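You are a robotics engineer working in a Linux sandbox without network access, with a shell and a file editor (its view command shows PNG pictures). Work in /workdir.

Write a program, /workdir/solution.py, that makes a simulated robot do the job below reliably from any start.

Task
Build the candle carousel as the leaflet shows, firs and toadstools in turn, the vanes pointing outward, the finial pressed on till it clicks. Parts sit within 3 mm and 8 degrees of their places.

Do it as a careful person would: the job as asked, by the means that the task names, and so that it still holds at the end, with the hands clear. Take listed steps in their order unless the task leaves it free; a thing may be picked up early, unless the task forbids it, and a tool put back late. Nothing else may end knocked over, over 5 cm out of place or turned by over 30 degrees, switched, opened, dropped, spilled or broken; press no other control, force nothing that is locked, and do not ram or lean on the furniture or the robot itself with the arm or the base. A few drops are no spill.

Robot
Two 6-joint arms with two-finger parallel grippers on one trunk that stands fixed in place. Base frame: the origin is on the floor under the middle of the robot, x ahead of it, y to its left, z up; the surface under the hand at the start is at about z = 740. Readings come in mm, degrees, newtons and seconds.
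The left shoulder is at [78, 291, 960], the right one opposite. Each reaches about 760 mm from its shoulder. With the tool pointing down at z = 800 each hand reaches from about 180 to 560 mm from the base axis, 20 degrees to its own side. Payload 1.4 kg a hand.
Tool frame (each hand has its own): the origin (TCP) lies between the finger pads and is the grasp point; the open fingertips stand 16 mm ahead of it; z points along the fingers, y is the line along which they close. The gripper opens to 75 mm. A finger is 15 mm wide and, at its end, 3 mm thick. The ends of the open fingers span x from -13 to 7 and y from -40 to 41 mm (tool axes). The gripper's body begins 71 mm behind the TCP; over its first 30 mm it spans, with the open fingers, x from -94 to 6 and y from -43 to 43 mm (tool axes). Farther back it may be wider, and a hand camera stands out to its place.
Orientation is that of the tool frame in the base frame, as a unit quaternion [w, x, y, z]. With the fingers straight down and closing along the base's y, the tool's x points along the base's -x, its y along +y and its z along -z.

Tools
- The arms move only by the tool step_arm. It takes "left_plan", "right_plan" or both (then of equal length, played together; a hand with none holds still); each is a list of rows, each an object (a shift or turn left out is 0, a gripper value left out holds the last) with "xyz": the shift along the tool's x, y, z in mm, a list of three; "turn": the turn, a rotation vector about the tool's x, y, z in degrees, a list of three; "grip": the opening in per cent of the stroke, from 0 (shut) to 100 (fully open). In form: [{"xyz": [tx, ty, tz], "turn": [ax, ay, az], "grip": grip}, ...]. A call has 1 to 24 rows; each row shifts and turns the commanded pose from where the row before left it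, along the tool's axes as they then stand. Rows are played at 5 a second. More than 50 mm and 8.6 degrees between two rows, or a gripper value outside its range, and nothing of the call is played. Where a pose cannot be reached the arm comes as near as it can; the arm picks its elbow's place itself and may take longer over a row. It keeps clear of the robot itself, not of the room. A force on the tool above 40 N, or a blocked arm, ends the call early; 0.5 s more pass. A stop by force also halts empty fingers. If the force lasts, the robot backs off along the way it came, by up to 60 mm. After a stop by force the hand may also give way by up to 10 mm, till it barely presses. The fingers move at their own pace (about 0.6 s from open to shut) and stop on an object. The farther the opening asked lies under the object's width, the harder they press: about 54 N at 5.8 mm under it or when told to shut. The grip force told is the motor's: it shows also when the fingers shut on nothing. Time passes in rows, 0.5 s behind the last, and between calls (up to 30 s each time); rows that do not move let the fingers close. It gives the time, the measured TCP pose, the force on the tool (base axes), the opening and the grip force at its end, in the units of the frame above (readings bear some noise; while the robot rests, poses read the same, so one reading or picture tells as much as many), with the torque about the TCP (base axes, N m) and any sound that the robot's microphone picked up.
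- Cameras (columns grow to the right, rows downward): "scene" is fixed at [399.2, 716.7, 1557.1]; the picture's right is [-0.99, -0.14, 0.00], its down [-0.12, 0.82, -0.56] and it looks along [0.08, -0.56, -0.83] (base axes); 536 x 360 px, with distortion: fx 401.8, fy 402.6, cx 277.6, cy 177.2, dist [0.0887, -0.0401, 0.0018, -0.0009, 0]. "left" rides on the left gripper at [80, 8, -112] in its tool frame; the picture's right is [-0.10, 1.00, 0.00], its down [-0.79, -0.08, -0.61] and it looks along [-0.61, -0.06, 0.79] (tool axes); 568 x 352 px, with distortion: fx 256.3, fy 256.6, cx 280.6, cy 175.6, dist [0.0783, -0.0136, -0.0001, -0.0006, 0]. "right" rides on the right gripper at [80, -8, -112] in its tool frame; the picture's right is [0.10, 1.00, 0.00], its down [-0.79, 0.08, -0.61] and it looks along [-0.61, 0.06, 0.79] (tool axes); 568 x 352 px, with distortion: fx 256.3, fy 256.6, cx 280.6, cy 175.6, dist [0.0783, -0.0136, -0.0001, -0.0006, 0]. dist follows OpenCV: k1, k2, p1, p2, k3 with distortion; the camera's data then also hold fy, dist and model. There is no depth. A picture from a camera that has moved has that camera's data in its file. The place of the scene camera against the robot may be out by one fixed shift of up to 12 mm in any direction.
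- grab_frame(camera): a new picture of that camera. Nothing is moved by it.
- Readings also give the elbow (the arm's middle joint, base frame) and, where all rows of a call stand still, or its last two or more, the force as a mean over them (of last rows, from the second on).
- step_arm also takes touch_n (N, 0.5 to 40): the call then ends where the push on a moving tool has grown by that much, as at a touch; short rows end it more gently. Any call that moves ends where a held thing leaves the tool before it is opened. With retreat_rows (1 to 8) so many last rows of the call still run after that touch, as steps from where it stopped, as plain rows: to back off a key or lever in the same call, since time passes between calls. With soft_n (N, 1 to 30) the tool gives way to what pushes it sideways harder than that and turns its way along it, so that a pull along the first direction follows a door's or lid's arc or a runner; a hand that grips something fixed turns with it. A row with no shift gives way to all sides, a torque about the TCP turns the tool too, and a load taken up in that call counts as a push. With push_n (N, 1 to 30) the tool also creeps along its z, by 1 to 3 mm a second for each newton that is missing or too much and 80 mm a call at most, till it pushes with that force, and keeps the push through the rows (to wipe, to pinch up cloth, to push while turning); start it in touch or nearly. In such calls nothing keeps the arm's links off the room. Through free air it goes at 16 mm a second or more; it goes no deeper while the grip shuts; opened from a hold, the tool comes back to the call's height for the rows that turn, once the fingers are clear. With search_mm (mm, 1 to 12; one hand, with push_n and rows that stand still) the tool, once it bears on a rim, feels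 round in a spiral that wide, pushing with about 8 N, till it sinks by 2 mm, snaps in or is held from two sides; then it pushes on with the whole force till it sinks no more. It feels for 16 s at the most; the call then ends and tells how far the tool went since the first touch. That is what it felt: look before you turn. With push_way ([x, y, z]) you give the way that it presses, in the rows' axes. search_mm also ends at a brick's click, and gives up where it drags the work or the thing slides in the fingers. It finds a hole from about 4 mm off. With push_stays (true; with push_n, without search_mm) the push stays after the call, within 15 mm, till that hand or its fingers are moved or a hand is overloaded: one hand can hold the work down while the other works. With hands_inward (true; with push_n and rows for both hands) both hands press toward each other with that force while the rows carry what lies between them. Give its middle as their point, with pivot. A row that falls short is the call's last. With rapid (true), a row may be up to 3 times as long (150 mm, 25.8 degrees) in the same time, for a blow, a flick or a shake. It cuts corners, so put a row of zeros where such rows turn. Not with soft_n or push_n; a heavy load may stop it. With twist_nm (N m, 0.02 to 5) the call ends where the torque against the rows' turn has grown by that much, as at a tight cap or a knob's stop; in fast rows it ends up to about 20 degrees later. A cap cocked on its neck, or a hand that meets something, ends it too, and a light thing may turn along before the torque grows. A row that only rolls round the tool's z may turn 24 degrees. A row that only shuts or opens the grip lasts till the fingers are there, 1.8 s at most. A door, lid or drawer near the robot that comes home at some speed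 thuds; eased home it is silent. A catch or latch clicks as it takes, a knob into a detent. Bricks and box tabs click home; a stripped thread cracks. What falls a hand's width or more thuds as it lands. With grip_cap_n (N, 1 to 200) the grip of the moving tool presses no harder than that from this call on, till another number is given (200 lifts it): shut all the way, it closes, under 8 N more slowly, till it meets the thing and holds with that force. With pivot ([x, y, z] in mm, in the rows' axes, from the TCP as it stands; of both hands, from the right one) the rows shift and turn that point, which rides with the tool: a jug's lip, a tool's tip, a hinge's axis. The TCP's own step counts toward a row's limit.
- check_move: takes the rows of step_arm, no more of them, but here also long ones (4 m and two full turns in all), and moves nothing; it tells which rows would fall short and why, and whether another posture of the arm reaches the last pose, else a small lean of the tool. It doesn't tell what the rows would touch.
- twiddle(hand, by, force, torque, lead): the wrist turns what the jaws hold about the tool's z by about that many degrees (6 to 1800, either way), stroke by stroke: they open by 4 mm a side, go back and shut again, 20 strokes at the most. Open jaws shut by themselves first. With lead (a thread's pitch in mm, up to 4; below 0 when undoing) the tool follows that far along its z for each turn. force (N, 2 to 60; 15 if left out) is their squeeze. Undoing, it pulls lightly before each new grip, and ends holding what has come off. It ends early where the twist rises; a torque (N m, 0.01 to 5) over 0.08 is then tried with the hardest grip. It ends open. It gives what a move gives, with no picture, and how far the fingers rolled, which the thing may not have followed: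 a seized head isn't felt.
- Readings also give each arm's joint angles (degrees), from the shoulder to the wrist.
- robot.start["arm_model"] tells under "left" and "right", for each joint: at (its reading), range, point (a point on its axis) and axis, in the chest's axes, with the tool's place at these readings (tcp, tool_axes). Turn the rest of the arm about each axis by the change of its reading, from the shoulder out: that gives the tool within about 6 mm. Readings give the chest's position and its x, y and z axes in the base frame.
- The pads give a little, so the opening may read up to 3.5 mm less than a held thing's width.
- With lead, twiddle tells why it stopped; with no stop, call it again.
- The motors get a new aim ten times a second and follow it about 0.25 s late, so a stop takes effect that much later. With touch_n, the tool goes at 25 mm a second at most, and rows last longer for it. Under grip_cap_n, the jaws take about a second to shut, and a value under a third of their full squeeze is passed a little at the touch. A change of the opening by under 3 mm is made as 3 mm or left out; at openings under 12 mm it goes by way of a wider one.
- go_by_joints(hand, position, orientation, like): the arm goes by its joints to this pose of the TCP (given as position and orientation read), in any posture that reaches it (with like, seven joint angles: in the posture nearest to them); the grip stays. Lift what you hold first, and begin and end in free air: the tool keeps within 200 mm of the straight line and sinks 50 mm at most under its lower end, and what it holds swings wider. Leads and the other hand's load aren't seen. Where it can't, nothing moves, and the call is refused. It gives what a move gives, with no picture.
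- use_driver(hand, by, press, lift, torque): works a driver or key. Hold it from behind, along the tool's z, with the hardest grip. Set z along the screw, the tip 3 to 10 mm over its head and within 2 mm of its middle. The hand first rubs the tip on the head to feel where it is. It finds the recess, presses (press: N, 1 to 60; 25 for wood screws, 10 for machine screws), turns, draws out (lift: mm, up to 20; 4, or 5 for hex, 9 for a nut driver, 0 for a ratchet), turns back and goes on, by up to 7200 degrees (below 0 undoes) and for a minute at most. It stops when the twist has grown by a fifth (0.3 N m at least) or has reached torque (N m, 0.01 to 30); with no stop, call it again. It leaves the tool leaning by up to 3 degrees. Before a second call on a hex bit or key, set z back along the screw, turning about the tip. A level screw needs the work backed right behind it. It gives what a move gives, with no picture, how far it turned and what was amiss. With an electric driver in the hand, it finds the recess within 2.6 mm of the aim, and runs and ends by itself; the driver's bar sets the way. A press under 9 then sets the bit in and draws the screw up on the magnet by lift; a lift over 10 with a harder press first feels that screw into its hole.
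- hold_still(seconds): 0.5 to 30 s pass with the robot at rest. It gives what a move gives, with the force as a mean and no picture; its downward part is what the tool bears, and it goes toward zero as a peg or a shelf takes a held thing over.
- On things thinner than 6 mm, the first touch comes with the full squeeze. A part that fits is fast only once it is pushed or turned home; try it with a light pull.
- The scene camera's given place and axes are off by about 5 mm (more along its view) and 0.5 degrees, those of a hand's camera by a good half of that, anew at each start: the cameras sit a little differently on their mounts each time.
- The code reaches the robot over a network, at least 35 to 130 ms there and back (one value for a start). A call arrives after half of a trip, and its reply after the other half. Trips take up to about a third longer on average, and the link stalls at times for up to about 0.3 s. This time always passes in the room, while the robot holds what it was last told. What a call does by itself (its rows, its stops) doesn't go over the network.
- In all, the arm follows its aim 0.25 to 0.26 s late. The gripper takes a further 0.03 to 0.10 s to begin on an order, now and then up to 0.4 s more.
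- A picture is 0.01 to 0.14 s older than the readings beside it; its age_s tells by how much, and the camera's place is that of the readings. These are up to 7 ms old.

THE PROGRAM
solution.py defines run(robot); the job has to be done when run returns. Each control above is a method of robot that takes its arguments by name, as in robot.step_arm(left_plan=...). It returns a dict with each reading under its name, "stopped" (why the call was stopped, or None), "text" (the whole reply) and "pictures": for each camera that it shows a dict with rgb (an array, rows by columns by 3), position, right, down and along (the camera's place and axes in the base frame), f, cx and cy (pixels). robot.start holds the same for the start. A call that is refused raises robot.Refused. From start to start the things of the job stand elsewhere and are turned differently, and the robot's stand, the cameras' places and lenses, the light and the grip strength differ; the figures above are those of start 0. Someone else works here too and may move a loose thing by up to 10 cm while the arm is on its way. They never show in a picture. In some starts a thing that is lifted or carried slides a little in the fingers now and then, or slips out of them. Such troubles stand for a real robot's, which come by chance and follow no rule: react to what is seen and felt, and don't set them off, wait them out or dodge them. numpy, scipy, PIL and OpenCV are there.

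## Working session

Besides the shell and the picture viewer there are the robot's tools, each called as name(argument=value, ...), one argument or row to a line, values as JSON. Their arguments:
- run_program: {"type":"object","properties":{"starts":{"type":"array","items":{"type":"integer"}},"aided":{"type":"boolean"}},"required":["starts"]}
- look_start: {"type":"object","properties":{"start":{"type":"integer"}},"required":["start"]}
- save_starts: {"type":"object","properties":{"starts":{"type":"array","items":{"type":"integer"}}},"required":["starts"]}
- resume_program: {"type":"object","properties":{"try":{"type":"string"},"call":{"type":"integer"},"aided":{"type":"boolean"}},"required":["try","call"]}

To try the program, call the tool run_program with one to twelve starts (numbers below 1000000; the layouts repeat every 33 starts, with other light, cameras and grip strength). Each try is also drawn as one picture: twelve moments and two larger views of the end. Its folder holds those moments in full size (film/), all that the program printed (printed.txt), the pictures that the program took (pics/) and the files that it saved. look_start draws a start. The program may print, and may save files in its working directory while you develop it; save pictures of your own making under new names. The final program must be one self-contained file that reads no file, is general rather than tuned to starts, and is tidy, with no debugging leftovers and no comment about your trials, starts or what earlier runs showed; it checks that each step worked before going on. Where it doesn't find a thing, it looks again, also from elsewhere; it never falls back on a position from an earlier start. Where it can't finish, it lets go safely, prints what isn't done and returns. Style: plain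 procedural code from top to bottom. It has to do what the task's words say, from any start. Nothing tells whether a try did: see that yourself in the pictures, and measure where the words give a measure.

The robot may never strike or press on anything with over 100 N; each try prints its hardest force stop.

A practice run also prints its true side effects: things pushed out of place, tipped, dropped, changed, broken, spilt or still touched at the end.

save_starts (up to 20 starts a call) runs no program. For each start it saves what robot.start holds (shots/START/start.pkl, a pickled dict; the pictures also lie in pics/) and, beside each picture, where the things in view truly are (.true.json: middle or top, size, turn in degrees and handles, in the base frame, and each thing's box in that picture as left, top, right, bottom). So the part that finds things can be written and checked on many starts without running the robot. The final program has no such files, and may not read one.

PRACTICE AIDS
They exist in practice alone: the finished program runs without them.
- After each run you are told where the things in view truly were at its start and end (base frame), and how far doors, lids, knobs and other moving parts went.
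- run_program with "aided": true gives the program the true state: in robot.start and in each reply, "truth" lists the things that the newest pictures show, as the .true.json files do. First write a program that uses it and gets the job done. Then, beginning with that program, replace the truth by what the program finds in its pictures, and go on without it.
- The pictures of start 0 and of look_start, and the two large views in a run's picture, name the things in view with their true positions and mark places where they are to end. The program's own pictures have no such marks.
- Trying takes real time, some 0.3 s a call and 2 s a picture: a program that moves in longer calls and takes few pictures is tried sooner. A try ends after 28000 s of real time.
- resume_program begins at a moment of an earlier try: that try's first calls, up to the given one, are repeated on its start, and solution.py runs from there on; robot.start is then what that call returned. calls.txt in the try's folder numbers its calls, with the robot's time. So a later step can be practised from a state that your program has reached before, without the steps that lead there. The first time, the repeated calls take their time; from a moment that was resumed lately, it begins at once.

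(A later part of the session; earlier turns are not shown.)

```bash
cd /workdir; cat src/e_move.py src/f_look.py
```

```text
# ---------------------------------------------------------------- keeping clear of things

def thinned(points, step):
    """Fewer of a gripper's points: so far apart near the fingertips, and wider with the distance from them."""
    level = np.round(np.log2(1 + norm(points) / 30))[:, None]
    return points[np.unique(np.c_[np.round(points / step / 2 ** level), level], axis=0, return_index=True)[1]]


FINGER_POINTS = {side: thinned(FINGERS[side].skin, 2.5) for side in (-1, 1)}
PALM_POINTS = thinned(PALM.skin, 2.5)
ARM_RADIUS = 55
STAND_POINTS = skin([block((80, 166), (-430, 430), (800, 860))], 8)
LEAFLET_POINTS = skin([np.r_[block((200, 205), (-380, 340), 0), block((350, 355), (-380, 340), 260)]], 10)


def body_points(hand, q, gap, load=None):
    """Points on a hand, its arm and its load for rows of joints, and how much room each of them needs."""
    points = np.concatenate([FINGER_POINTS[side] + side * gap / 2 * Y for side in (-1, 1)] + [PALM_POINTS])
    needs = 1.5 + norm(points) / 16
    if load is not None:
        points, needs = np.r_[points, load], np.r_[needs, np.full(len(load), 1.5)]
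    foot = nudged(hand.origin, hand.errors[6:])
    elbow, end, wrist = ((foot @ link)[:, None, :3, 3] for link in links(q + hand.errors[:6])[1:4])
    forearm = elbow + (end - elbow) * np.linspace(0, 1, 7)[:, None]
    return np.concatenate([apply(tool_pose(hand, q), points), forearm, wrist], 1), np.r_[needs, [ARM_RADIUS] * 8]


def floor_height(points):
    """The height of the mat, or of the table beside it."""
    x, y = points[..., 0], points[..., 1]
    return np.where((x > MAT_X[0] - 3) & (x < MAT_X[1] + 3) & (abs(y) < MAT_Y[1] + 3), 0, TABLE_Z)


def surroundings(job, hand, ignore=(), partner=True):
    """Search trees over what a hand must not touch, each with the extra room it needs."""
    things = [apply(world(part), part.shape.skin) for part in job.parts
              if part is not hand.held and not any(part is p for p in ignore)]
    clouds = [(np.concatenate([KIT.skin[KIT.skin[:, 2] > 1], LEAFLET_POINTS, apply(job.stand.T, STAND_POINTS), *things]), 0)]
    if partner:
        second = other(job, hand)
        points = body_points(second, second.q[None], second.gap)[0][0]
        clouds += [(points[:-8], 15), (points[-8:], ARM_RADIUS + 15)]
    return [Bag(tree=cKDTree(cloud, balanced_tree=False), extra=extra, low=cloud.min(0), high=cloud.max(0))
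            for cloud, extra in clouds]


def room(around, points, needs, enough=10):
    """For each row of points the least room, up to enough, that they have beyond their needs."""
    spare = points[..., 2] - floor_height(points) - (needs - 2)
    for cloud in around:
        reach = needs + cloud.extra + enough
        near = ((points > cloud.low - reach[:, None]) & (points < cloud.high + reach[:, None])).all(-1)
        for group in (near & (needs < 6), near & (needs >= 6) & (needs < 30), near & (needs >= 30)):
            if group.any():
                column = np.nonzero(group)[1]
                distance = cloud.tree.query(points[group], distance_upper_bound=reach[column].max())[0]
                spare[group] = np.minimum(spare[group], distance - needs[column] - cloud.extra)
    return np.minimum(spare.min(-1), enough)


def load_points(hand):
    return None if hand.held is None else apply(hand.held.T, hand.held.shape.skin[::3])


def between(a, b, step):
    """Rows of joints from a to b, about so many mm apart at the hand, that start and end gently."""
    poses = links(a + np.linspace(0, 1, 9)[:, None] * (b - a))[-1]
    steps = offset(poses[:-1], poses[1:])
    length = 8 * np.maximum(norm(steps[:, :3]), 5 * norm(steps[:, 3:])).max()
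    share = np.linspace(0, 1, int(1.5 * length / step) + 2)[1:, None]
    return a + share ** 2 * (3 - 2 * share) * (b - a)


# ---------------------------------------------------------------- moving

def record(job, reply):
    for hand in job.hands:
        hand.q = solve_joints(inv(hand.foot) @ read_pose(reply, hand.name))
        hand.gap, hand.force = reply[hand.name + '_finger_gap'], np.array(reply[hand.name + '_force'])
        hand.tool = node(tool_pose(hand))
        if hand.held is not None:
            hand.held.parent = hand.tool
    return reply


def play(job, hand, path, **options):
    """Commands rows of joints. Returns whether they were all played."""
    for first in range(0, len(path), 24):
        poses = links(np.array([hand.aim, *path[first:first + 24]]))[-1]
        steps = inv(poses[:-1]) @ poses[1:]
        plan = [dict(xyz=step[:3, 3].tolist(), turn=turn_vector(step).tolist()) for step in steps]
        reply = record(job, job.robot.step_arm(**{hand.name + '_plan': plan}, **options))
        hand.aim = np.array(path[first + len(plan) - 1])
        if reply['stopped'] or 'out of reach' in reply['text']:
            hand.aim = hand.q.copy()
            return False
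    return True


def waysides(hand, q):
    """Rows of joints by which a hand may leave a pose, or come to it."""
    tool = tool_pose(hand, q)
    outward = unit(tool[:3, 3] * (1, 1, 0))
    poses = [at(0, 0, lift) @ tool for lift in (50, 100, 170)]
    poses += [at(0, 0, 20) @ tool @ at(0, 0, -60), frame(40 * outward + 60 * UP) @ tool, frame(50 * outward + 10 * UP) @ tool]
    tucked = [q + share * (np.r_[q[0], REST[1:]] - q) for share in (0.4, 1)]
    return [q] + [way for way in [*joints_for(hand, np.array(poses)), *tucked] if joint_room(way) > -2]


def route(job, hand, goal, around=None):
    """Corners of a free way from where the hand is to the goal's joints, or None. A roomy way is preferred."""
    around = around or surroundings(job, hand)
    load = load_points(hand)

    def spare(q):
        return room(around, *body_points(hand, q, hand.gap, load), enough=15)

    def is_free(a, b, growth):
        path = between(a, b, 18)
        distances = norm(links(path)[-1][:, None, :3, 3] - links(ends)[-1][:, :3, 3])
        wanted = np.minimum(12, (least + growth * distances).min(1))
        return all((spare(path[k::4]) >= wanted[k::4] - 1).all() for k in range(min(4, len(path))))

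    ends = np.array([hand.q, goal])
    least = spare(ends)
    ways = [[a, b] for a in waysides(hand, hand.q) for b in waysides(hand, goal)]
    ways += [[a, REST * (hand.side * share, 1, 1, 1, 1, 1), b] for a, b in ways for share in (-3, 1)]
    ways.sort(key=lambda way: norm(np.diff([hand.q, *way, goal], axis=0)).sum() + 5 * len(way))
    for growth in (0.2, 0.03):
        known = {}
        for way in ways:
            legs = {a.tobytes() + b.tobytes(): (a, b) for a, b in zip([hand.q, *way], [*way, goal]) if norm(a - b) > 1e-6}
            if all(known.get(key, True) for key in legs) and all(
                    key in known or known.setdefault(key, is_free(*leg, growth)) for key, leg in legs.items()):
                return [b for a, b in legs.values()]
    return None


REST = np.array([8.0, -18, 12, 75, 0, 0])


def follow(job, hand, corners, step=36):
    path = [q for a, b in zip([hand.aim, *corners], corners) for q in between(a, b, step)]
    return play(job, hand, path)


def travel(job, hand, goal):
    corners = route(job, hand, goal)
    return corners is not None and follow(job, hand, corners)


def rest(job, hand):
    return travel(job, hand, REST * (hand.side, 1, 1, 1, 1, 1))


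def set_grip(job, hand, gap, **options):
    record(job, job.robot.step_arm(**{hand.name + '_plan': [dict(grip=float(np.clip(gap / 0.75, 0, 100)))]}, **options))


LAG = np.array([0.25, 0.5, 0.45, 0.35, 0.4, 0.3])
SHAKE = np.array([0.3, 0.7, -0.5, 0.5, -0.45, 0.35])


def line_to(hand, goal, rows, pivot=(0, 0, 0)):
    """Rows of joints that take the tool straight to a pose."""
    start = tool_pose(hand)
    return joints_for(hand, nudged(start, np.linspace(0, 1, rows + 1)[1:, None] * offset(start, goal, pivot), pivot))


def glide(job, hand, goal, step=8, **options):
    """Moves straight to a pose, with each joint aimed ahead by what its friction makes it lag."""
    way = offset(tool_pose(hand), goal)
    path = line_to(hand, goal, int(max(norm(way[:3]), 4 * norm(way[3:])) / step) + 2)
    if joint_room(path).min() < -4:
        return False
    return play(job, hand, path + LAG * np.clip((path[-1] - hand.q) / 0.15, -1, 1), **options)


def shaken(path, first, last):
    """A path with a fading tremble on it, which frees the joints from their friction."""
    return path + (np.linspace(first, last, len(path)) * (-1) ** np.arange(len(path)))[:, None] * SHAKE


# ---------------------------------------------------------------- looking

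def ramp(value, low, high):
    return np.clip((value - low) / (high - low), 0, 1)


def colour_maps(view):
    """How much each pixel looks like each material, from 0 to 255. The mat's colour serves as the neutral grey."""
    r, g, b = cv2.split(np.log(view.image + 4) - np.float32(np.median(view.hand.greys, 0)))
    red = ramp(r - 2 * g + b, 0.08, 0.3) * ramp(r - g, 0.15, 0.35)
    green, gold = ramp(2 * g - r - b, 0.12, 0.35) * (1 - ramp(r - g, 0.05, 0.22)), ramp(g - b, 0.4, 0.75)
    warm, plain, anything = ramp(r - b, 0.08, 0.25), (1 - red) * (1 - green), np.ones_like(r)
    maps = (warm * plain * (1 - ramp(g - b, 0.5, 0.9)), plain * (1 - warm), red, green,
            plain * (1 - ramp(g - b, 0.1, 0.3)), gold, anything, anything)
    return np.uint8(255 * np.array(maps))


def mat_colours(job, view):
    """A list with the logarithm of the mat's colour in a view; it is empty where too little of the mat shows."""
    points = block(np.arange(-200, 110, 14), np.arange(-390, 391, 14), 0)
    seen = apply(inv(world(view.camera)), points)
    uv = project(view, seen)
    good = in_picture(view, uv) & (seen[:, 2] > 50)
    good[good] = in_sight(eye(view), points[good], [*view.blockers, job.kit])
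    if good.sum() < 100:
        return []
    logs = np.log(sample(view.image, uv[good][None])[0] + 4)
    return [np.median(logs - logs.mean(1, keepdims=True), 0)]


def take_picture(job, hand):
    picture = job.robot.grab_frame(camera=hand.name)['pictures'][hand.name]
    tool, second = hand.tool, other(job, hand)
    return Bag(hand=hand, tool=tool, camera=node(hand.mount, tool), rgb=picture['rgb'], likeness=None, ridges=None,
               image=cv2.GaussianBlur(picture['rgb'].astype(np.float32), (0, 0), 0.6),
               size=np.array(picture['rgb'].shape[1::-1]), focal=np.array([picture['f'], picture.get('fy', picture['f'])]),
               centre=np.array([picture['cx'], picture['cy']]), distortion=np.array(picture.get('dist', np.zeros(5))),
               blockers=[*gripper_nodes(hand, tool, 1.2), *gripper_nodes(second, second.tool, 3), job.stand])


def fit_mount(hand, views):
    """Finds where the camera sits on the gripper from the outlines of the fingers."""
    tool = node(np.eye(4))
    camera = node(hand.mount, tool)
    pairs = []
    for view in views:
        fingers = [node(finger.T, tool, finger.shape) for finger in view.blockers[:2]]
        pairs += [(Bag(**{**vars(view), 'camera': camera, 'blockers': fingers, 'likeness': None}), f) for f in fingers]
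    fit(pairs, [loose(camera, spread(3, 0.15))], [], (8, 5, 3, 2, 1.5))
    hand.mount = camera.T


def mat_pattern(cell):
    """The kit as seen from above: 1 for wood, -1 for the mat and 0 where either may be."""
    x, y = np.meshgrid(np.arange(-330, 331, cell), np.arange(-330, 331, cell))
    pattern = np.where((x > MAT_X[0]) & (x < MAT_X[1]) & (abs(y) < 260), -1, 0)
    wood = cKDTree(KIT.skin[KIT.skin[:, 2] > 3, :2]).query(np.dstack([x, y]), distance_upper_bound=cell)[0] < cell
    return np.where(wood, 2, pattern).astype(np.float32)


def mask_of(view, bodies, width=7):
    mask = np.zeros(view.rgb.shape[:2], np.uint8)
    for body in bodies:
        to_camera = inv(world(view.camera)) @ world(body)
        for solid in body.shape.solids:
            points = apply(to_camera, solid)
            if (points[:, 2] > 5).all():
                cv2.fillConvexPoly(mask, cv2.convexHull(project(view, points).round().astype(np.int32)), 1)
    return cv2.dilate(mask, np.ones((width, width), np.uint8)) > 0


def search_kit(hand, view, cell=6):
    """Finds the kit anywhere in a view, and sets the arm's origin and the view's tool pose by it."""
    red, _, blue = np.moveaxis(view.image, 2, 0)
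    warmth = (red - blue) / (red + blue + 20)
    usable = ~mask_of(view, view.blockers[:3]) & (red + blue > 50)
    level = cv2.threshold(np.uint8(np.clip(warmth[usable], -0.2, 0.25) * 500 + 110), 0, 1, cv2.THRESH_OTSU)[0]
    woody = np.clip((warmth * 500 + 110 - level) / 25, -1, 1).astype(np.float32) * usable
    pattern = mat_pattern(cell)
    half = len(pattern) // 2
    xs, ys = np.arange(-100, 1150, cell), np.arange(-700, 800, cell)
    ground = np.dstack([*np.meshgrid(xs, ys), np.full((len(ys), len(xs)), 760)])
    best = (-np.inf,)
    for tilt in np.transpose(grid((-4, 0, 4), (-4, 0, 4))):
        tool = nudged(hand.foot @ links(hand.q)[-1], np.r_[0, 0, 0, tilt, 0])
        points = apply(inv(tool @ hand.mount), ground)
        uv = project(view, points)
        plan = sample(woody, uv) * (in_picture(view, uv) & (points[..., 2] > 50))
        for yaw in range(-39, 40, 3):
            turned = cv2.warpAffine(pattern, cv2.getRotationMatrix2D((half, half), -yaw, 1), pattern.shape)
            _, score, _, (i, j) = cv2.minMaxLoc(cv2.matchTemplate(plan.astype(np.float32), turned, cv2.TM_CCORR))
            best = max(best, (score, tool, at(xs[i + half], ys[j + half], 749) @ spin(yaw)), key=lambda b: b[0])
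    hand.origin, view.tool.T = inv(best[2]) @ hand.foot, inv(best[2]) @ best[1]


def place_stand(job):
    """Places the robot's stand by where the hands truly are when they read a pose in front of it."""
    known = [hand for hand in job.hands if hand.sightings]
    read = np.array([at(300, 250 * hand.side, 880) @ pointing(0, 10) for hand in known])
    true = np.array([tool_pose(hand, solve_joints(inv(hand.foot) @ pose)) for hand, pose in zip(known, read)])
    ahead = np.cross(true[0, :3, 3] - true[1, :3, 3], UP) if len(known) == 2 else known[0].origin[:3, 0]
    heading = spin(np.degrees(np.arctan2(ahead[1], ahead[0])))
    job.stand.T = frame(true[:, :3, 3].mean(0)) @ heading @ frame(-read[:, :3, 3].mean(0))


def scene(job):
    return [job.kit, *job.parts]


def look(job, hand):
    """Takes a picture and finds from the kit in it where the camera truly was."""
    view = take_picture(job, hand)
    if hand.sightings:
        slopes = error_slopes(hand, hand.q[None])[1][0]
        doubt = slopes @ hand.doubt @ slopes.T + 2 * UNEXPLAINED
    else:
        fit_mount(hand, [view])
        view.camera.T = hand.mount
        search_kit(hand, view)
        doubt = spread(20, 3)
    view.likeness = colour_maps(view)
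    pairs = [(view, job.kit)] + [(view, part) for part in job.parts if part.steady]
    for widening in (1, 9):
        unknown = loose(view.tool, widening * doubt)
        widest = 7.5 * np.sqrt(widening * np.trace(doubt[3:, 3:]))
        lines, weight = fit(pairs, [unknown], scene(job), [w for w in (18, 12, 8, 5, 3) if w < widest] + [2, 1.2])
        view.match, count = agreement(lines)
        view.found = view.match > 0.42 and count > 80
        if view.found:
            learn_errors(hand, view.tool.T, weight - unknown.weight)
            place_stand(job)
            break
        view.tool.T, weight = unknown.prior, np.linalg.inv(doubt)
    view.doubt = np.linalg.inv(weight)
    if view.found and len(hand.greys) < 12:
        hand.greys += mat_colours(job, view)
    return view


def pointing(heading, pitch, roll=0):
    """The tool's orientation: straight down, pitched forward, and headed so far to the left."""
    return spin(heading) @ spin(180 - np.asarray(pitch, float), Y) @ spin(roll)


def view_poses(hand, target, distances):
    """Reachable joints from which the camera sees a target above its own fingers, and the ways it then looks."""
    heading, pitch, distance, across = grid(range(-180, 180, 12), range(-10, 71, 8), distances, (-0.4, 0, 0.4))
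    tools = pointing(heading, pitch)
    ways = (tools[:, :3, :3] @ unit(np.c_[np.full(len(across), -0.33), across, np.ones(len(across))])[..., None])[..., 0]
    tools[:, :3, 3] = target - distance[:, None] * ways - apply(tools, hand.mount[:3, 3])
    q = joints_for(hand, tools)
    good = joint_room(q) > 2
    return Bag(q=q[good], ways=ways[good], distance=distance[good], across=abs(across[good]), tools=tools[good])


def go_and_look(job, hand, poses, cost, points, ignore=()):
    """Looks from the cheapest of the poses that is free, can be reached and has the points in sight."""
    around = surroundings(job, hand)
    second = other(job, hand)
    bodies = [job.kit, job.stand, *[p for p in job.parts if not any(p is i for i in ignore)],
              *gripper_nodes(second, second.tool, 3)]
    tries = 0
    for k in np.argsort(cost)[:400]:
        if in_sight(apply(poses.tools[k], hand.mount[:3, 3]), points, bodies).mean() < 0.7:
            continue
        if room(around, *body_points(hand, poses.q[k][None], hand.gap, load_points(hand)), enough=15)[0] < 14:
            continue
        corners = route(job, hand, poses.q[k], around)
        if corners is not None and follow(job, hand, corners):
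            return look(job, hand)
        tries += 1
        if tries > 5:
            break
    return None


def find_kit(job, hand):
    """Looks over the table from up high until the kit is found."""
    for heading, pitch in ((-25, 20), (-10, 30), (-40, 25), (-25, 8)):
        pose = at(320, 190 * hand.side, 1000) @ pointing(heading * hand.side, pitch)
        follow(job, hand, [solve_joints(inv(hand.foot) @ pose)])
        view = look(job, hand)
        if view.found:
            return view
    return None


def survey(job, hand):
    """Views that cover this hand's half of the table from several sides."""
    views = []
    shoulder = hand.origin[:3, 3]
    for x, y, swing in ((-20, 100, -10), (90, 120, 20), (90, 350, -15), (-40, 370, 25), (-150, 240, 45),
                        (-200, 380, 70), (-170, 120, 10), (-170, 350, -30), (0, 420, -50), (-60, 230, -45),
                        (-200, 200, -80)):
        target = np.array([x, y * hand.side, 0.0])
        poses = view_poses(hand, target, (330, 370, 410))
        wanted = spin(swing * hand.side)[:3, :3] @ unit((target - shoulder) * (1, 1, 0)) * 0.6 - 0.8 * UP
        cost = angle(poses.ways, wanted) + 0.15 * poses.distance + 30 * poses.across + 99 * (poses.tools[:, 2, 3] < 200)
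        views.append(go_and_look(job, hand, poses, cost, target + ring(30, 6, 35)))
    return [view for view in views if view is not None]


def new_job(robot):
    job = Bag(robot=robot, kit=node(np.eye(4), shape=KIT), parts=[], stand=node(at(-480, -70, -749), shape=STAND, doubt=6),
              hands=[new_hand(robot.start, 'left', 1), new_hand(robot.start, 'right', -1)])
    record(job, robot.start)
    return job
```

```bash
cd /workdir; cat src/g_find.py src/h_plan.py
```

```text
# ---------------------------------------------------------------- finding the parts
# Each kind has a mark: a patch of colour with its area in mm2, the point on the part that it stands for, and how far
# that point may be from the patch's middle. The tilts say how far from upright the search tries the part.

def mark(material, areas, point, slack, tilts):
    return Bag(material=material, areas=areas, point=np.array(point, float), slack=slack, tilts=tilts)


MARKS = dict(turntable=mark(RED, (120, 1300), (0, 0, 30), 28, (1, 1, 16, 16, 80)),
             beam=mark(RED, (500, 5000), (0, 0, 4.5), 14, (1, 1, 15, 80)),
             hub=mark(RED, (150, 1500), (0, 0, 18), 22, (1, 1, 22, 22, 120)),
             candle=mark(RED, (100, 1200), (0, 0, 32), 5, (2, 120, 120)),
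             toadstool=mark(RED, (100, 750), (0, 0, 32.5), 3, (2, 120, 120)),
             fir=mark(GREEN, (100, 1000), (0, 0, 31), 3, (2, 120, 120)),
             finial=mark(GOLD, (120, 600), (0, 0, 11), 3, (0,)),
             vane=mark(RED, (8, 190), apply(BLADE, (56, 0, 0)), 2, (120,)),
             pillar=mark(WOOD, (300, 2600), (0, 0, 60), 12, (120,)))
HOMES = dict(candle=CANDLE_RACK, pillar=PILLAR_RACK)
SURE, LIKELY = 0.58, 0.44
FLIPPED_VANE, FLIPPED_BEAM = BLADE @ spin(180, X) @ inv(BLADE), at(0, 0, 9) @ spin(180, X)


def on_table(points):
    """Whether points are where a part may be: within reach, and in front of the leaflet."""
    inside = ((points > (-290, -580, TABLE_Z - 6)) & (points < (260, 580, 130))).all(-1)
    return inside & ((points[..., 0] < 195 + 0.4 * points[..., 2]) | (abs(points[..., 1]) > 300))


def blobs(job, view, key):
    """The rays to the patches in a view that may be a mark, and the patches' solid angles."""
    mask = (view.likeness[key.material] > 110) & ~mask_of(view, view.blockers[:3] + job.parts, 5)
    count, labels, stats, middles = cv2.connectedComponentsWithStats(np.uint8(mask))
    vivid = np.bincount(labels[view.likeness[key.material] > 200], minlength=count) > 1
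    ways = rays(view, np.nan_to_num(middles))
    sizes = stats[:, 4] * (ways @ world(view.camera)[:3, 2]) ** 3 / view.focal.prod()
    reach = (eye(view)[2] - 25) / np.maximum(-ways[:, 2], 0.01)
    keep = (on_table(eye(view) + reach[:, None] * ways) & vivid & (reach < 700)
            & (sizes * reach ** 2 > 0.7 * key.areas[0]) & (sizes * reach ** 2 < 2 * key.areas[1]))
    return ways[keep], sizes[keep]


def anchors(job, views, key):
    """Places where rays to a mark's colour meet, those that the most views agree on first."""
    found = [blobs(job, view, key) for view in views]
    ways, sizes = (np.concatenate(column) for column in zip(*found))
    owner = np.repeat(np.arange(len(views)), [len(size) for _, size in found])
    eyes = np.array([eye(view) for view in views])[owner]
    i, j = np.nonzero((owner[:, None] < owner) & (ways @ ways.T < np.cos(np.radians(7))))
    across = np.cross(ways[i], ways[j])
    reach = (np.cross(eyes[j] - eyes[i], ways[j]) * across).sum(1) / (across ** 2).sum(1)
    points = eyes[i] + reach[:, None] * ways[i]
    points = points[on_table(points) & (abs(((eyes[j] - eyes[i]) * unit(across)).sum(1)) < 1.5 * key.slack + 1)]
    reach = points @ ways.T - (eyes * ways).sum(1)
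    misses = norm(points[:, None] - eyes - reach[..., None] * ways)
    fitting = (reach > 30) & (sizes * reach ** 2 > key.areas[0]) & (sizes * reach ** 2 < key.areas[1])
    votes = fitting * np.maximum(0, 1 - (misses / (2 * key.slack + 1.5)) ** 2)
    places = []
    while len(points) and len(places) < 40 and votes.sum(1).max() > 1.2:
        best = votes.sum(1).argmax()
        flats = votes[best, :, None, None] * (np.eye(3) - ways[:, :, None] * ways[:, None])
        place = np.linalg.solve(flats.sum(0), np.einsum('nij,nj->i', flats, eyes))
        witnesses = len(views_of(job, views, place, len(views)))
        if witnesses > 1 and on_table(place):
            places.append((votes[best].sum() / (witnesses + 3), place))
        votes *= np.where(votes[best] > 0, 0.6, 1) * (norm(points - points[best]) > 1.2 * key.slack + 8)[:, None]
    return [place for _, place in sorted(places, key=lambda entry: -entry[0])]


def ridge_maps(view):
    """For eight directions, how near each pixel is to a picture edge that faces that way, from 0 to 255."""
    if view.ridges is None:
        grey = view.image.mean(2, keepdims=True)
        mixed = np.concatenate([grey, np.sqrt(3) * (view.image - grey)], 2) / np.float32(1)
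        dx, dy = (cv2.Sobel(mixed.astype(np.float32), -1, k, 1 - k, scale=1 / 8) for k in (1, 0))
        xx, xy, yy = (dx * dx).sum(2), (dx * dy).sum(2), (dy * dy).sum(2)
        contrast = (xx + yy) / (0.06 * grey[..., 0] + 3) ** 2
        facing = np.arctan2(2 * xy, xx - yy)
        maps = [contrast / (1 + contrast) * ramp(np.cos(facing - k * np.pi / 4), 0.3, 0.85) for k in range(8)]
        view.ridges = np.array([cv2.GaussianBlur(cv2.dilate(np.uint8(255 * m), None), (0, 0), 1) for m in maps])
        view.covered = mask_of(view, view.blockers[:3])
    return view.ridges


def rate(views, body, poses, count):
    """A quick score for many poses of a shape, from about so many of its edge samples in each view."""
    total, weight = np.zeros(len(poses)), np.full(len(poses), 1e-6)
    for view in views:
        ridges, to_camera = ridge_maps(view), inv(world(view.camera)) @ poses
        edges = body.edges[RANDOM.permutation(len(body.edges))]
        eyes = inv(to_camera)[:, :3, 3]

        def showing(rows, origins):
            left, right = (origins @ n.T > (n * rows[:, :3]).sum(1) for n in (rows[:, 6:9], rows[:, 9:12]))
            return left, right, (left != right) | (left & (rows[:, 14] > 0))

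        edges = edges[:int(count / showing(edges, eyes[:8])[2].mean())]
        left, right, shows = showing(edges, eyes)
        pose, row = np.nonzero(shows)
        R = to_camera[pose, :3, :3]
        points = np.einsum('nij,nj->ni', R, edges[row, :3]) + to_camera[pose, :3, 3]
        uv = project(view, points)
        tangent = np.einsum('nij,nj->ni', R, edges[row, 3:6])
        tangent = tangent[:, :2] - tangent[:, 2:] * points[:, :2] / points[:, 2:]
        normal = unit(tangent)[:, ::-1] * (-1, 1)
        (u, v), (ul, vl), (ur, vr) = (np.clip(uv + k * normal + 0.5, 0, view.size - 1).astype(int).T for k in (0, -2, 2))
        colour = np.minimum(view.likeness[np.where(left[pose, row], edges[row, 12], ANY).astype(int), vl, ul],
                            view.likeness[np.where(right[pose, row], edges[row, 13], ANY).astype(int), vr, ur]) / 255
        ridge = ridges[np.round(np.arctan2(normal[:, 1], normal[:, 0]) * 8 / np.pi).astype(int) % 8, v, u] / 255
        length, seen = norm(tangent) * edges[row, 15], in_picture(view, uv) & ~view.covered[v, u]
        total += np.bincount(pose, length * np.where(seen, (0.2 + 0.8 * colour) * (0.3 + 0.7 * ridge), 0.3), len(poses))
        weight += np.bincount(pose, length, len(poses))
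    return total / weight


def ground_gap(body, poses):
    """How high above the mat or the table a shape's lowest point is."""
    points = apply(poses, body.corners[::1 + len(body.corners) // 60])
    return (points[..., 2] - floor_height(points)).min(-1)


def likely_poses(views, kind, place, slack):
    """The best few poses of a kind with its mark near a place, by a search that narrows round by round."""
    key, body = MARKS[kind], SHAPES[kind]
    count = 9000 if kind == 'vane' or slack > 10 else 1200
    tilts = RANDOM.normal(size=(count, 3)) * RANDOM.choice(key.tilts, (count, 1))
    poses = (frame(place + RANDOM.normal(size=(count, 3)) * slack * (0.8 if slack > 10 else 0.4)) @ turn(tilts)
             @ spin(RANDOM.uniform(0, 360, count)) @ frame(-key.point))
    if slack > 10:
        poses[:, 2, 3] -= ground_gap(body, poses)
    for keep, samples, size in ((150, 20, 1), (60, 40, 0.6), (30, 70, 0.35), (30, 120, 0)):
        gaps = ground_gap(body, poses)
        poses, gaps = poses[gaps > -6], gaps[gaps > -6]
        if not len(poses):
            return []
        scores = rate(views, body, poses, samples) - 0.04 * ramp(abs(gaps), 2, 8)
        poses = poses[np.argsort(-scores)[:keep]]
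        if size:
            steps = RANDOM.normal(size=(9, len(poses), 6)) * size * np.repeat([1 + slack / 8, 7 * any(key.tilts)], 3)
            poses = np.r_[poses, nudged(poses, steps, key.point).reshape(-1, 4, 4)]
    distinct = []
    for pose in poses:
        if all(difference(kind, pose, known) > 7 for known in distinct):
            distinct.append(pose)
    return distinct[:3]


def difference(kind, a, b):
    """How far apart two poses of a part are, in mm, leaving out turns that don't change its form."""
    points = dict(vane=[(0, 0, 0), (70, 0, 20)], beam=[(-80, 0, 4.5), (80, 0, 4.5)], finial=[(0, 0, 11)])
    points = np.array(points.get(kind, [(0, 0, 0), 2 * SHAPES[kind].middle * UP]), float)
    return min(norm(apply(a, points) - apply(b, points[::way])).max() for way in ((1, -1) if kind == 'beam' else (1,)))


def views_of(job, views, place, most, own=None):
    """The nearest views that have a place in sight."""
    def sees(view):
        seen = apply(inv(world(view.camera)), place + ring(10, 4, 6))
        bodies = [*view.blockers, *[body for body in scene(job) if body is not own]]
        return (seen[:, 2].min() > 30 and in_picture(view, project(view, seen)).all()
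                and in_sight(eye(view), place + ring(10, 4, 6), bodies).sum() > 1)

    return sorted(filter(sees, views), key=lambda view: norm(eye(view) - place))[:most]


def new_part(kind, T):
    return node(T, shape=SHAPES[kind], kind=kind, steady=False, views=[])


def find_spin(job, views, body):
    """Turns the turntable or the hub about its axis until its holes lie on those in the pictures."""
    start, scores = body.T, []
    turns = np.arange(-45, 45, 4) if body.kind == 'turntable' else np.arange(-30, 30, 4)
    for degrees in turns:
        body.T = start @ spin(degrees)
        lines = fit([(view, body) for view in views], [], scene(job), (2,))[0]
        scores.append(sum(line.match[line.left == DARK].sum() for line in lines))
    body.T = start @ spin(turns[np.argmax(scores)] * (max(scores) > 4))


def refine(job, part, views, doubt, widths):
    """Fits a part to views. Returns how well it matches them, leaving out the worst view of every three."""
    bodies = [body for body in scene(job) if body is not part] + [part]
    lines = fit([(view, part) for view in views], [loose(part, doubt, MARKS[part.kind].point)], bodies, widths)[0]
    return agreement(sorted(lines, key=lambda line: line.match.mean())[len(lines) // 3:])[0]


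def levelled(kind, pose):
    """The nearest upright pose of a part, with its mark in the same place."""
    way = unit(np.cross(pose[:3, 2], UP))
    return nudged(pose, np.r_[0, 0, 0, way * angle(pose[:3, 2], UP)], MARKS[kind].point)


def best_at(job, views, kind, place, slack):
    """The part of a kind that best explains the views of a place, or None."""
    views, best = views_of(job, views, place, 6), None
    poses = likely_poses(views[:5], kind, place, slack) if len(views) > 1 else []
    for pose in poses + [pose @ FLIPPED_VANE for pose in poses[:2] if kind == 'vane']:
        part = new_part(kind, pose)
        part.match = refine(job, part, views, spread(4, 8 if any(MARKS[kind].tilts) else 0.01), (4, 2.5, 1.5))
        if best is None or part.match > best.match:
            best = part
    if best is None:
        return None
    if kind == 'beam' and best.T[2, 2] < 0:
        best.T = best.T @ FLIPPED_BEAM
    if angle(best.T[:3, 2], UP) < 18:
        upright = new_part(kind, levelled(kind, best.T))
        upright.match = refine(job, upright, views, spread(3, (0.1, 0.1, 3)), (2.5, 1.5))
        best = upright if upright.match > best.match - 0.025 else best
    best.views = views
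    return best


def is_taken(job, place):
    return any(gap_to(body.shape, apply(inv(world(body)), place[None])) < 1 for body in scene(job))


def missing(job, kind):
    return COUNTS[kind] - sum(part.kind == kind for part in job.parts)


def find_kind(job, views, kind, places=()):
    """Adds the parts of a kind that the views show and that aren't known yet."""
    key, doubtful = MARKS[kind], []

    def accept(part):
        known = [p for p in job.parts if p.kind == kind and difference(kind, world(p), part.T) < 12]
        if missing(job, kind) and not known:
            job.parts.append(part)

    for place, slack in [*[(place, key.slack) for place in anchors(job, views, key)[:14]], *places]:
        if missing(job, kind) and (slack > 10 or not is_taken(job, place)):
            part = best_at(job, views, kind, place, slack)
            DEBUG(kind, place, part)
            if part is not None and part.match > SURE:
                accept(part)
            elif part is not None and part.match > LIKELY:
                doubtful.append(part)
    for part in sorted(doubtful, key=lambda part: -part.match):
        accept(part)


def find_parts(job, views):
    """Finds the parts that aren't known yet: the small ones first, as they are the easiest to tell."""
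    for kind, homes in HOMES.items():
        for home in homes[:len(homes) * bool(missing(job, kind))]:
            part = new_part(kind, home)
            part.views = views_of(job, views, apply(home, MARKS[kind].point), 6)
            part.match = refine(job, part, part.views, spread(1.5, 1), (3, 1.5))
            if part.match > LIKELY and not is_taken(job, apply(part.T, MARKS[kind].point)):
                job.parts.append(part)
    for kind in ('candle', 'toadstool', 'fir', 'finial', 'vane', 'beam', 'turntable', 'hub', 'pillar'):
        if missing(job, kind):
            find_kind(job, views, kind)


DEBUG = lambda *a: None


# ---------------------------------------------------------------- ways to hold the parts

OPENING, BACK_OFF = 14.0, 45.0
ROUND = spin(np.arange(0, 360, 10))
SYMMETRY = dict({kind: ROUND for kind in SHAPES}, beam=spin([0, 180]), vane=spin([0]))


def suits(kind, grasp, width):
    """Whether the open gripper gets to a grasp, and closes on it, without meeting another bit of the part."""
    points = apply(inv(grasp), SHAPES[kind].skin[::2])
    folded = np.c_[points[:, 0], abs(points[:, 1]) - width / 2, points[:, 2]]
    return (gap_to(FINGERS[1], folded) > -1.1 and gap_to(PALM, points) > 6
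            and all(gap_to(FINGERS[1], folded + (0, -OPENING / 2, back)) > 2 for back in (10, 20, 35)))


def grasps_of(kind, seats):
    """The grasps that close along the y axis of the seats, from all round that axis and at several depths."""
    found = []
    for seat, width, cost, depths in seats:
        for pitch, depth in zip(*grid(range(-180, 180, 10), depths)):
            grasp = seat @ pointing(0, pitch) @ at(0, 0, -depth)
            if suits(kind, grasp, width):
                found.append(Bag(T=grasp, width=width, cost=cost + 0.5 * abs(depth - depths[0])))
    return found


def both_ways(seat, *rest):
    return [(seat, *rest), (seat @ spin(180), *rest)]


GRASP_SEATS = dict(
    turntable=[(at(0, 0, 68), 13.8, 0, (2,)), (at(0, 0, 125), 5.7, 6, (2,))],
    fir=[(at(0, 0, 19), 24.4, 0, (6, 10)), (at(0, 0, 30.5), 20.4, 8, (7,)), (at(0, 0, 10.5), 11.6, 4, (8, 11))],
    toadstool=[(at(0, 0, 29), 24.8, 0, (2, 8)), (at(0, 0, 16), 14, 0, (6, 10))],
    pillar=[(at(0, 0, 62), 15.1, 0, (2, 8)), (at(0, 0, 102), 15.9, 5, (3, 8))],
    candle=[(at(0, 0, 45), 13.8, 0, (2, 8)), (at(0, 0, 12), 13.8, 8, (2, 8))],
    beam=[s for x in (-45, -25, 25, 45) for s in both_ways(at(x, 0, 4.5), 18, abs(x) / 12, (10.5, 8))]
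    + [s for x in (-40, 40) for s in both_ways(at(x, 0, 4.5) @ spin(90, X), 9, 6, (5,))],
    hub=[(at(0, 0, 33), 12, 0, (7, 10)), (at(-26, 0, 18) @ spin(90, X), 12, 8, (5,)),
         (at(-26, 0, 18) @ spin(-90, X), 12, 8, (5,))],
    vane=both_ways(at(0, 0, 20.5), 11.6, 0, (7, 10))
    + [s for x in (35, 60) for s in both_ways(BLADE @ at(x, 0) @ spin(90, X), 2, 10, (6, 11))]
    + both_ways(BLADE @ at(62, 0), 36, 14, (8, 11)),
    finial=[(at(0, 0, 11), 22, 0, (5, 9))])
GRASPS = {kind: grasps_of(kind, seats) for kind, seats in GRASP_SEATS.items()}


# ---------------------------------------------------------------- choosing how to take and to set a part

def strain(q):
    """A cost for joints that are near their limits or an arm that is almost stretched."""
    return 0.4 * np.maximum(0, 14 - joint_room(q)) + 0.02 * abs(q[..., 4]) + 0.02 * abs(q[..., 5])


def best_pose(hand, tools, gap, around, lift, extra=0):
    """The best of the tool poses that the open hand can enter along its fingers and leave upward.

    Returns its cost and index; the cost is infinite if none will do.
    """
    stations = np.stack([tools, tools @ at(0, 0, -15), at(0, 0, lift) @ tools, tools @ at(0, 0, -BACK_OFF)], 1)
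    q = joints_for(hand, stations)
    costs = np.where(joint_room(q).min(1) > 0, strain(q).max(1) + extra, np.inf)
    best = np.inf, None
    for k in np.argsort(costs):
        if not costs[k] < best[0] - 0.5:
            break
        spare = room(around, *body_points(hand, q[k, :1], gap))[0]
        if spare > 0:
            spare = min(spare, room(around, *body_points(hand, q[k, 1:], gap)).min())
        cost = costs[k] + 12 / (1 + spare) - 12 / 11 if spare > 0 else np.inf
        best = min(best, (cost, k), key=lambda b: b[0])
    return best


def best_pick(hand, part, grasp, around):
    """The cost and the tool's pose on the part for the best way to take it by a grasp."""
    choices = SYMMETRY[part.kind] @ grasp.T
    cost, k = best_pose(hand, world(part) @ choices, grasp.width + OPENING, around, 30)
    return cost, None if k is None else choices[k]


def best_place(hand, kind, grasp, goals, around):
    """The cost, the goal and the part's pose there for the best way to set a part that is held by a grasp."""
    choices = [(goal, T) for goal in goals for T in world(goal) @ SYMMETRY[kind]]
    tools = np.array([T for _, T in choices]) @ grasp.T
    cost, k = best_pose(hand, tools, grasp.width + 9, around, goals[0].lift)
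    return (cost, None, None) if k is None else (cost, *choices[k])


def plan_direct(job, part, goals):
    """The best hand and grasp that take a part and set it at one of the goals without a change of hands."""
    best = Bag(cost=np.inf)
    for hand in job.hands:
        around = surroundings(job, hand, [part], partner=False)
        for grasp in sorted(GRASPS[part.kind], key=lambda g: g.cost):
            if grasp.cost < best.cost:
                cost, on_part = best_pick(hand, part, grasp, around)
                if grasp.cost + cost < best.cost:
                    cost += grasp.cost + best_place(hand, part.kind, grasp, goals, around)[0]
                    if cost < best.cost:
                        best = Bag(cost=cost, hand=hand, grasp=Bag(T=on_part, width=grasp.width))
    return best if best.cost < np.inf else None
```

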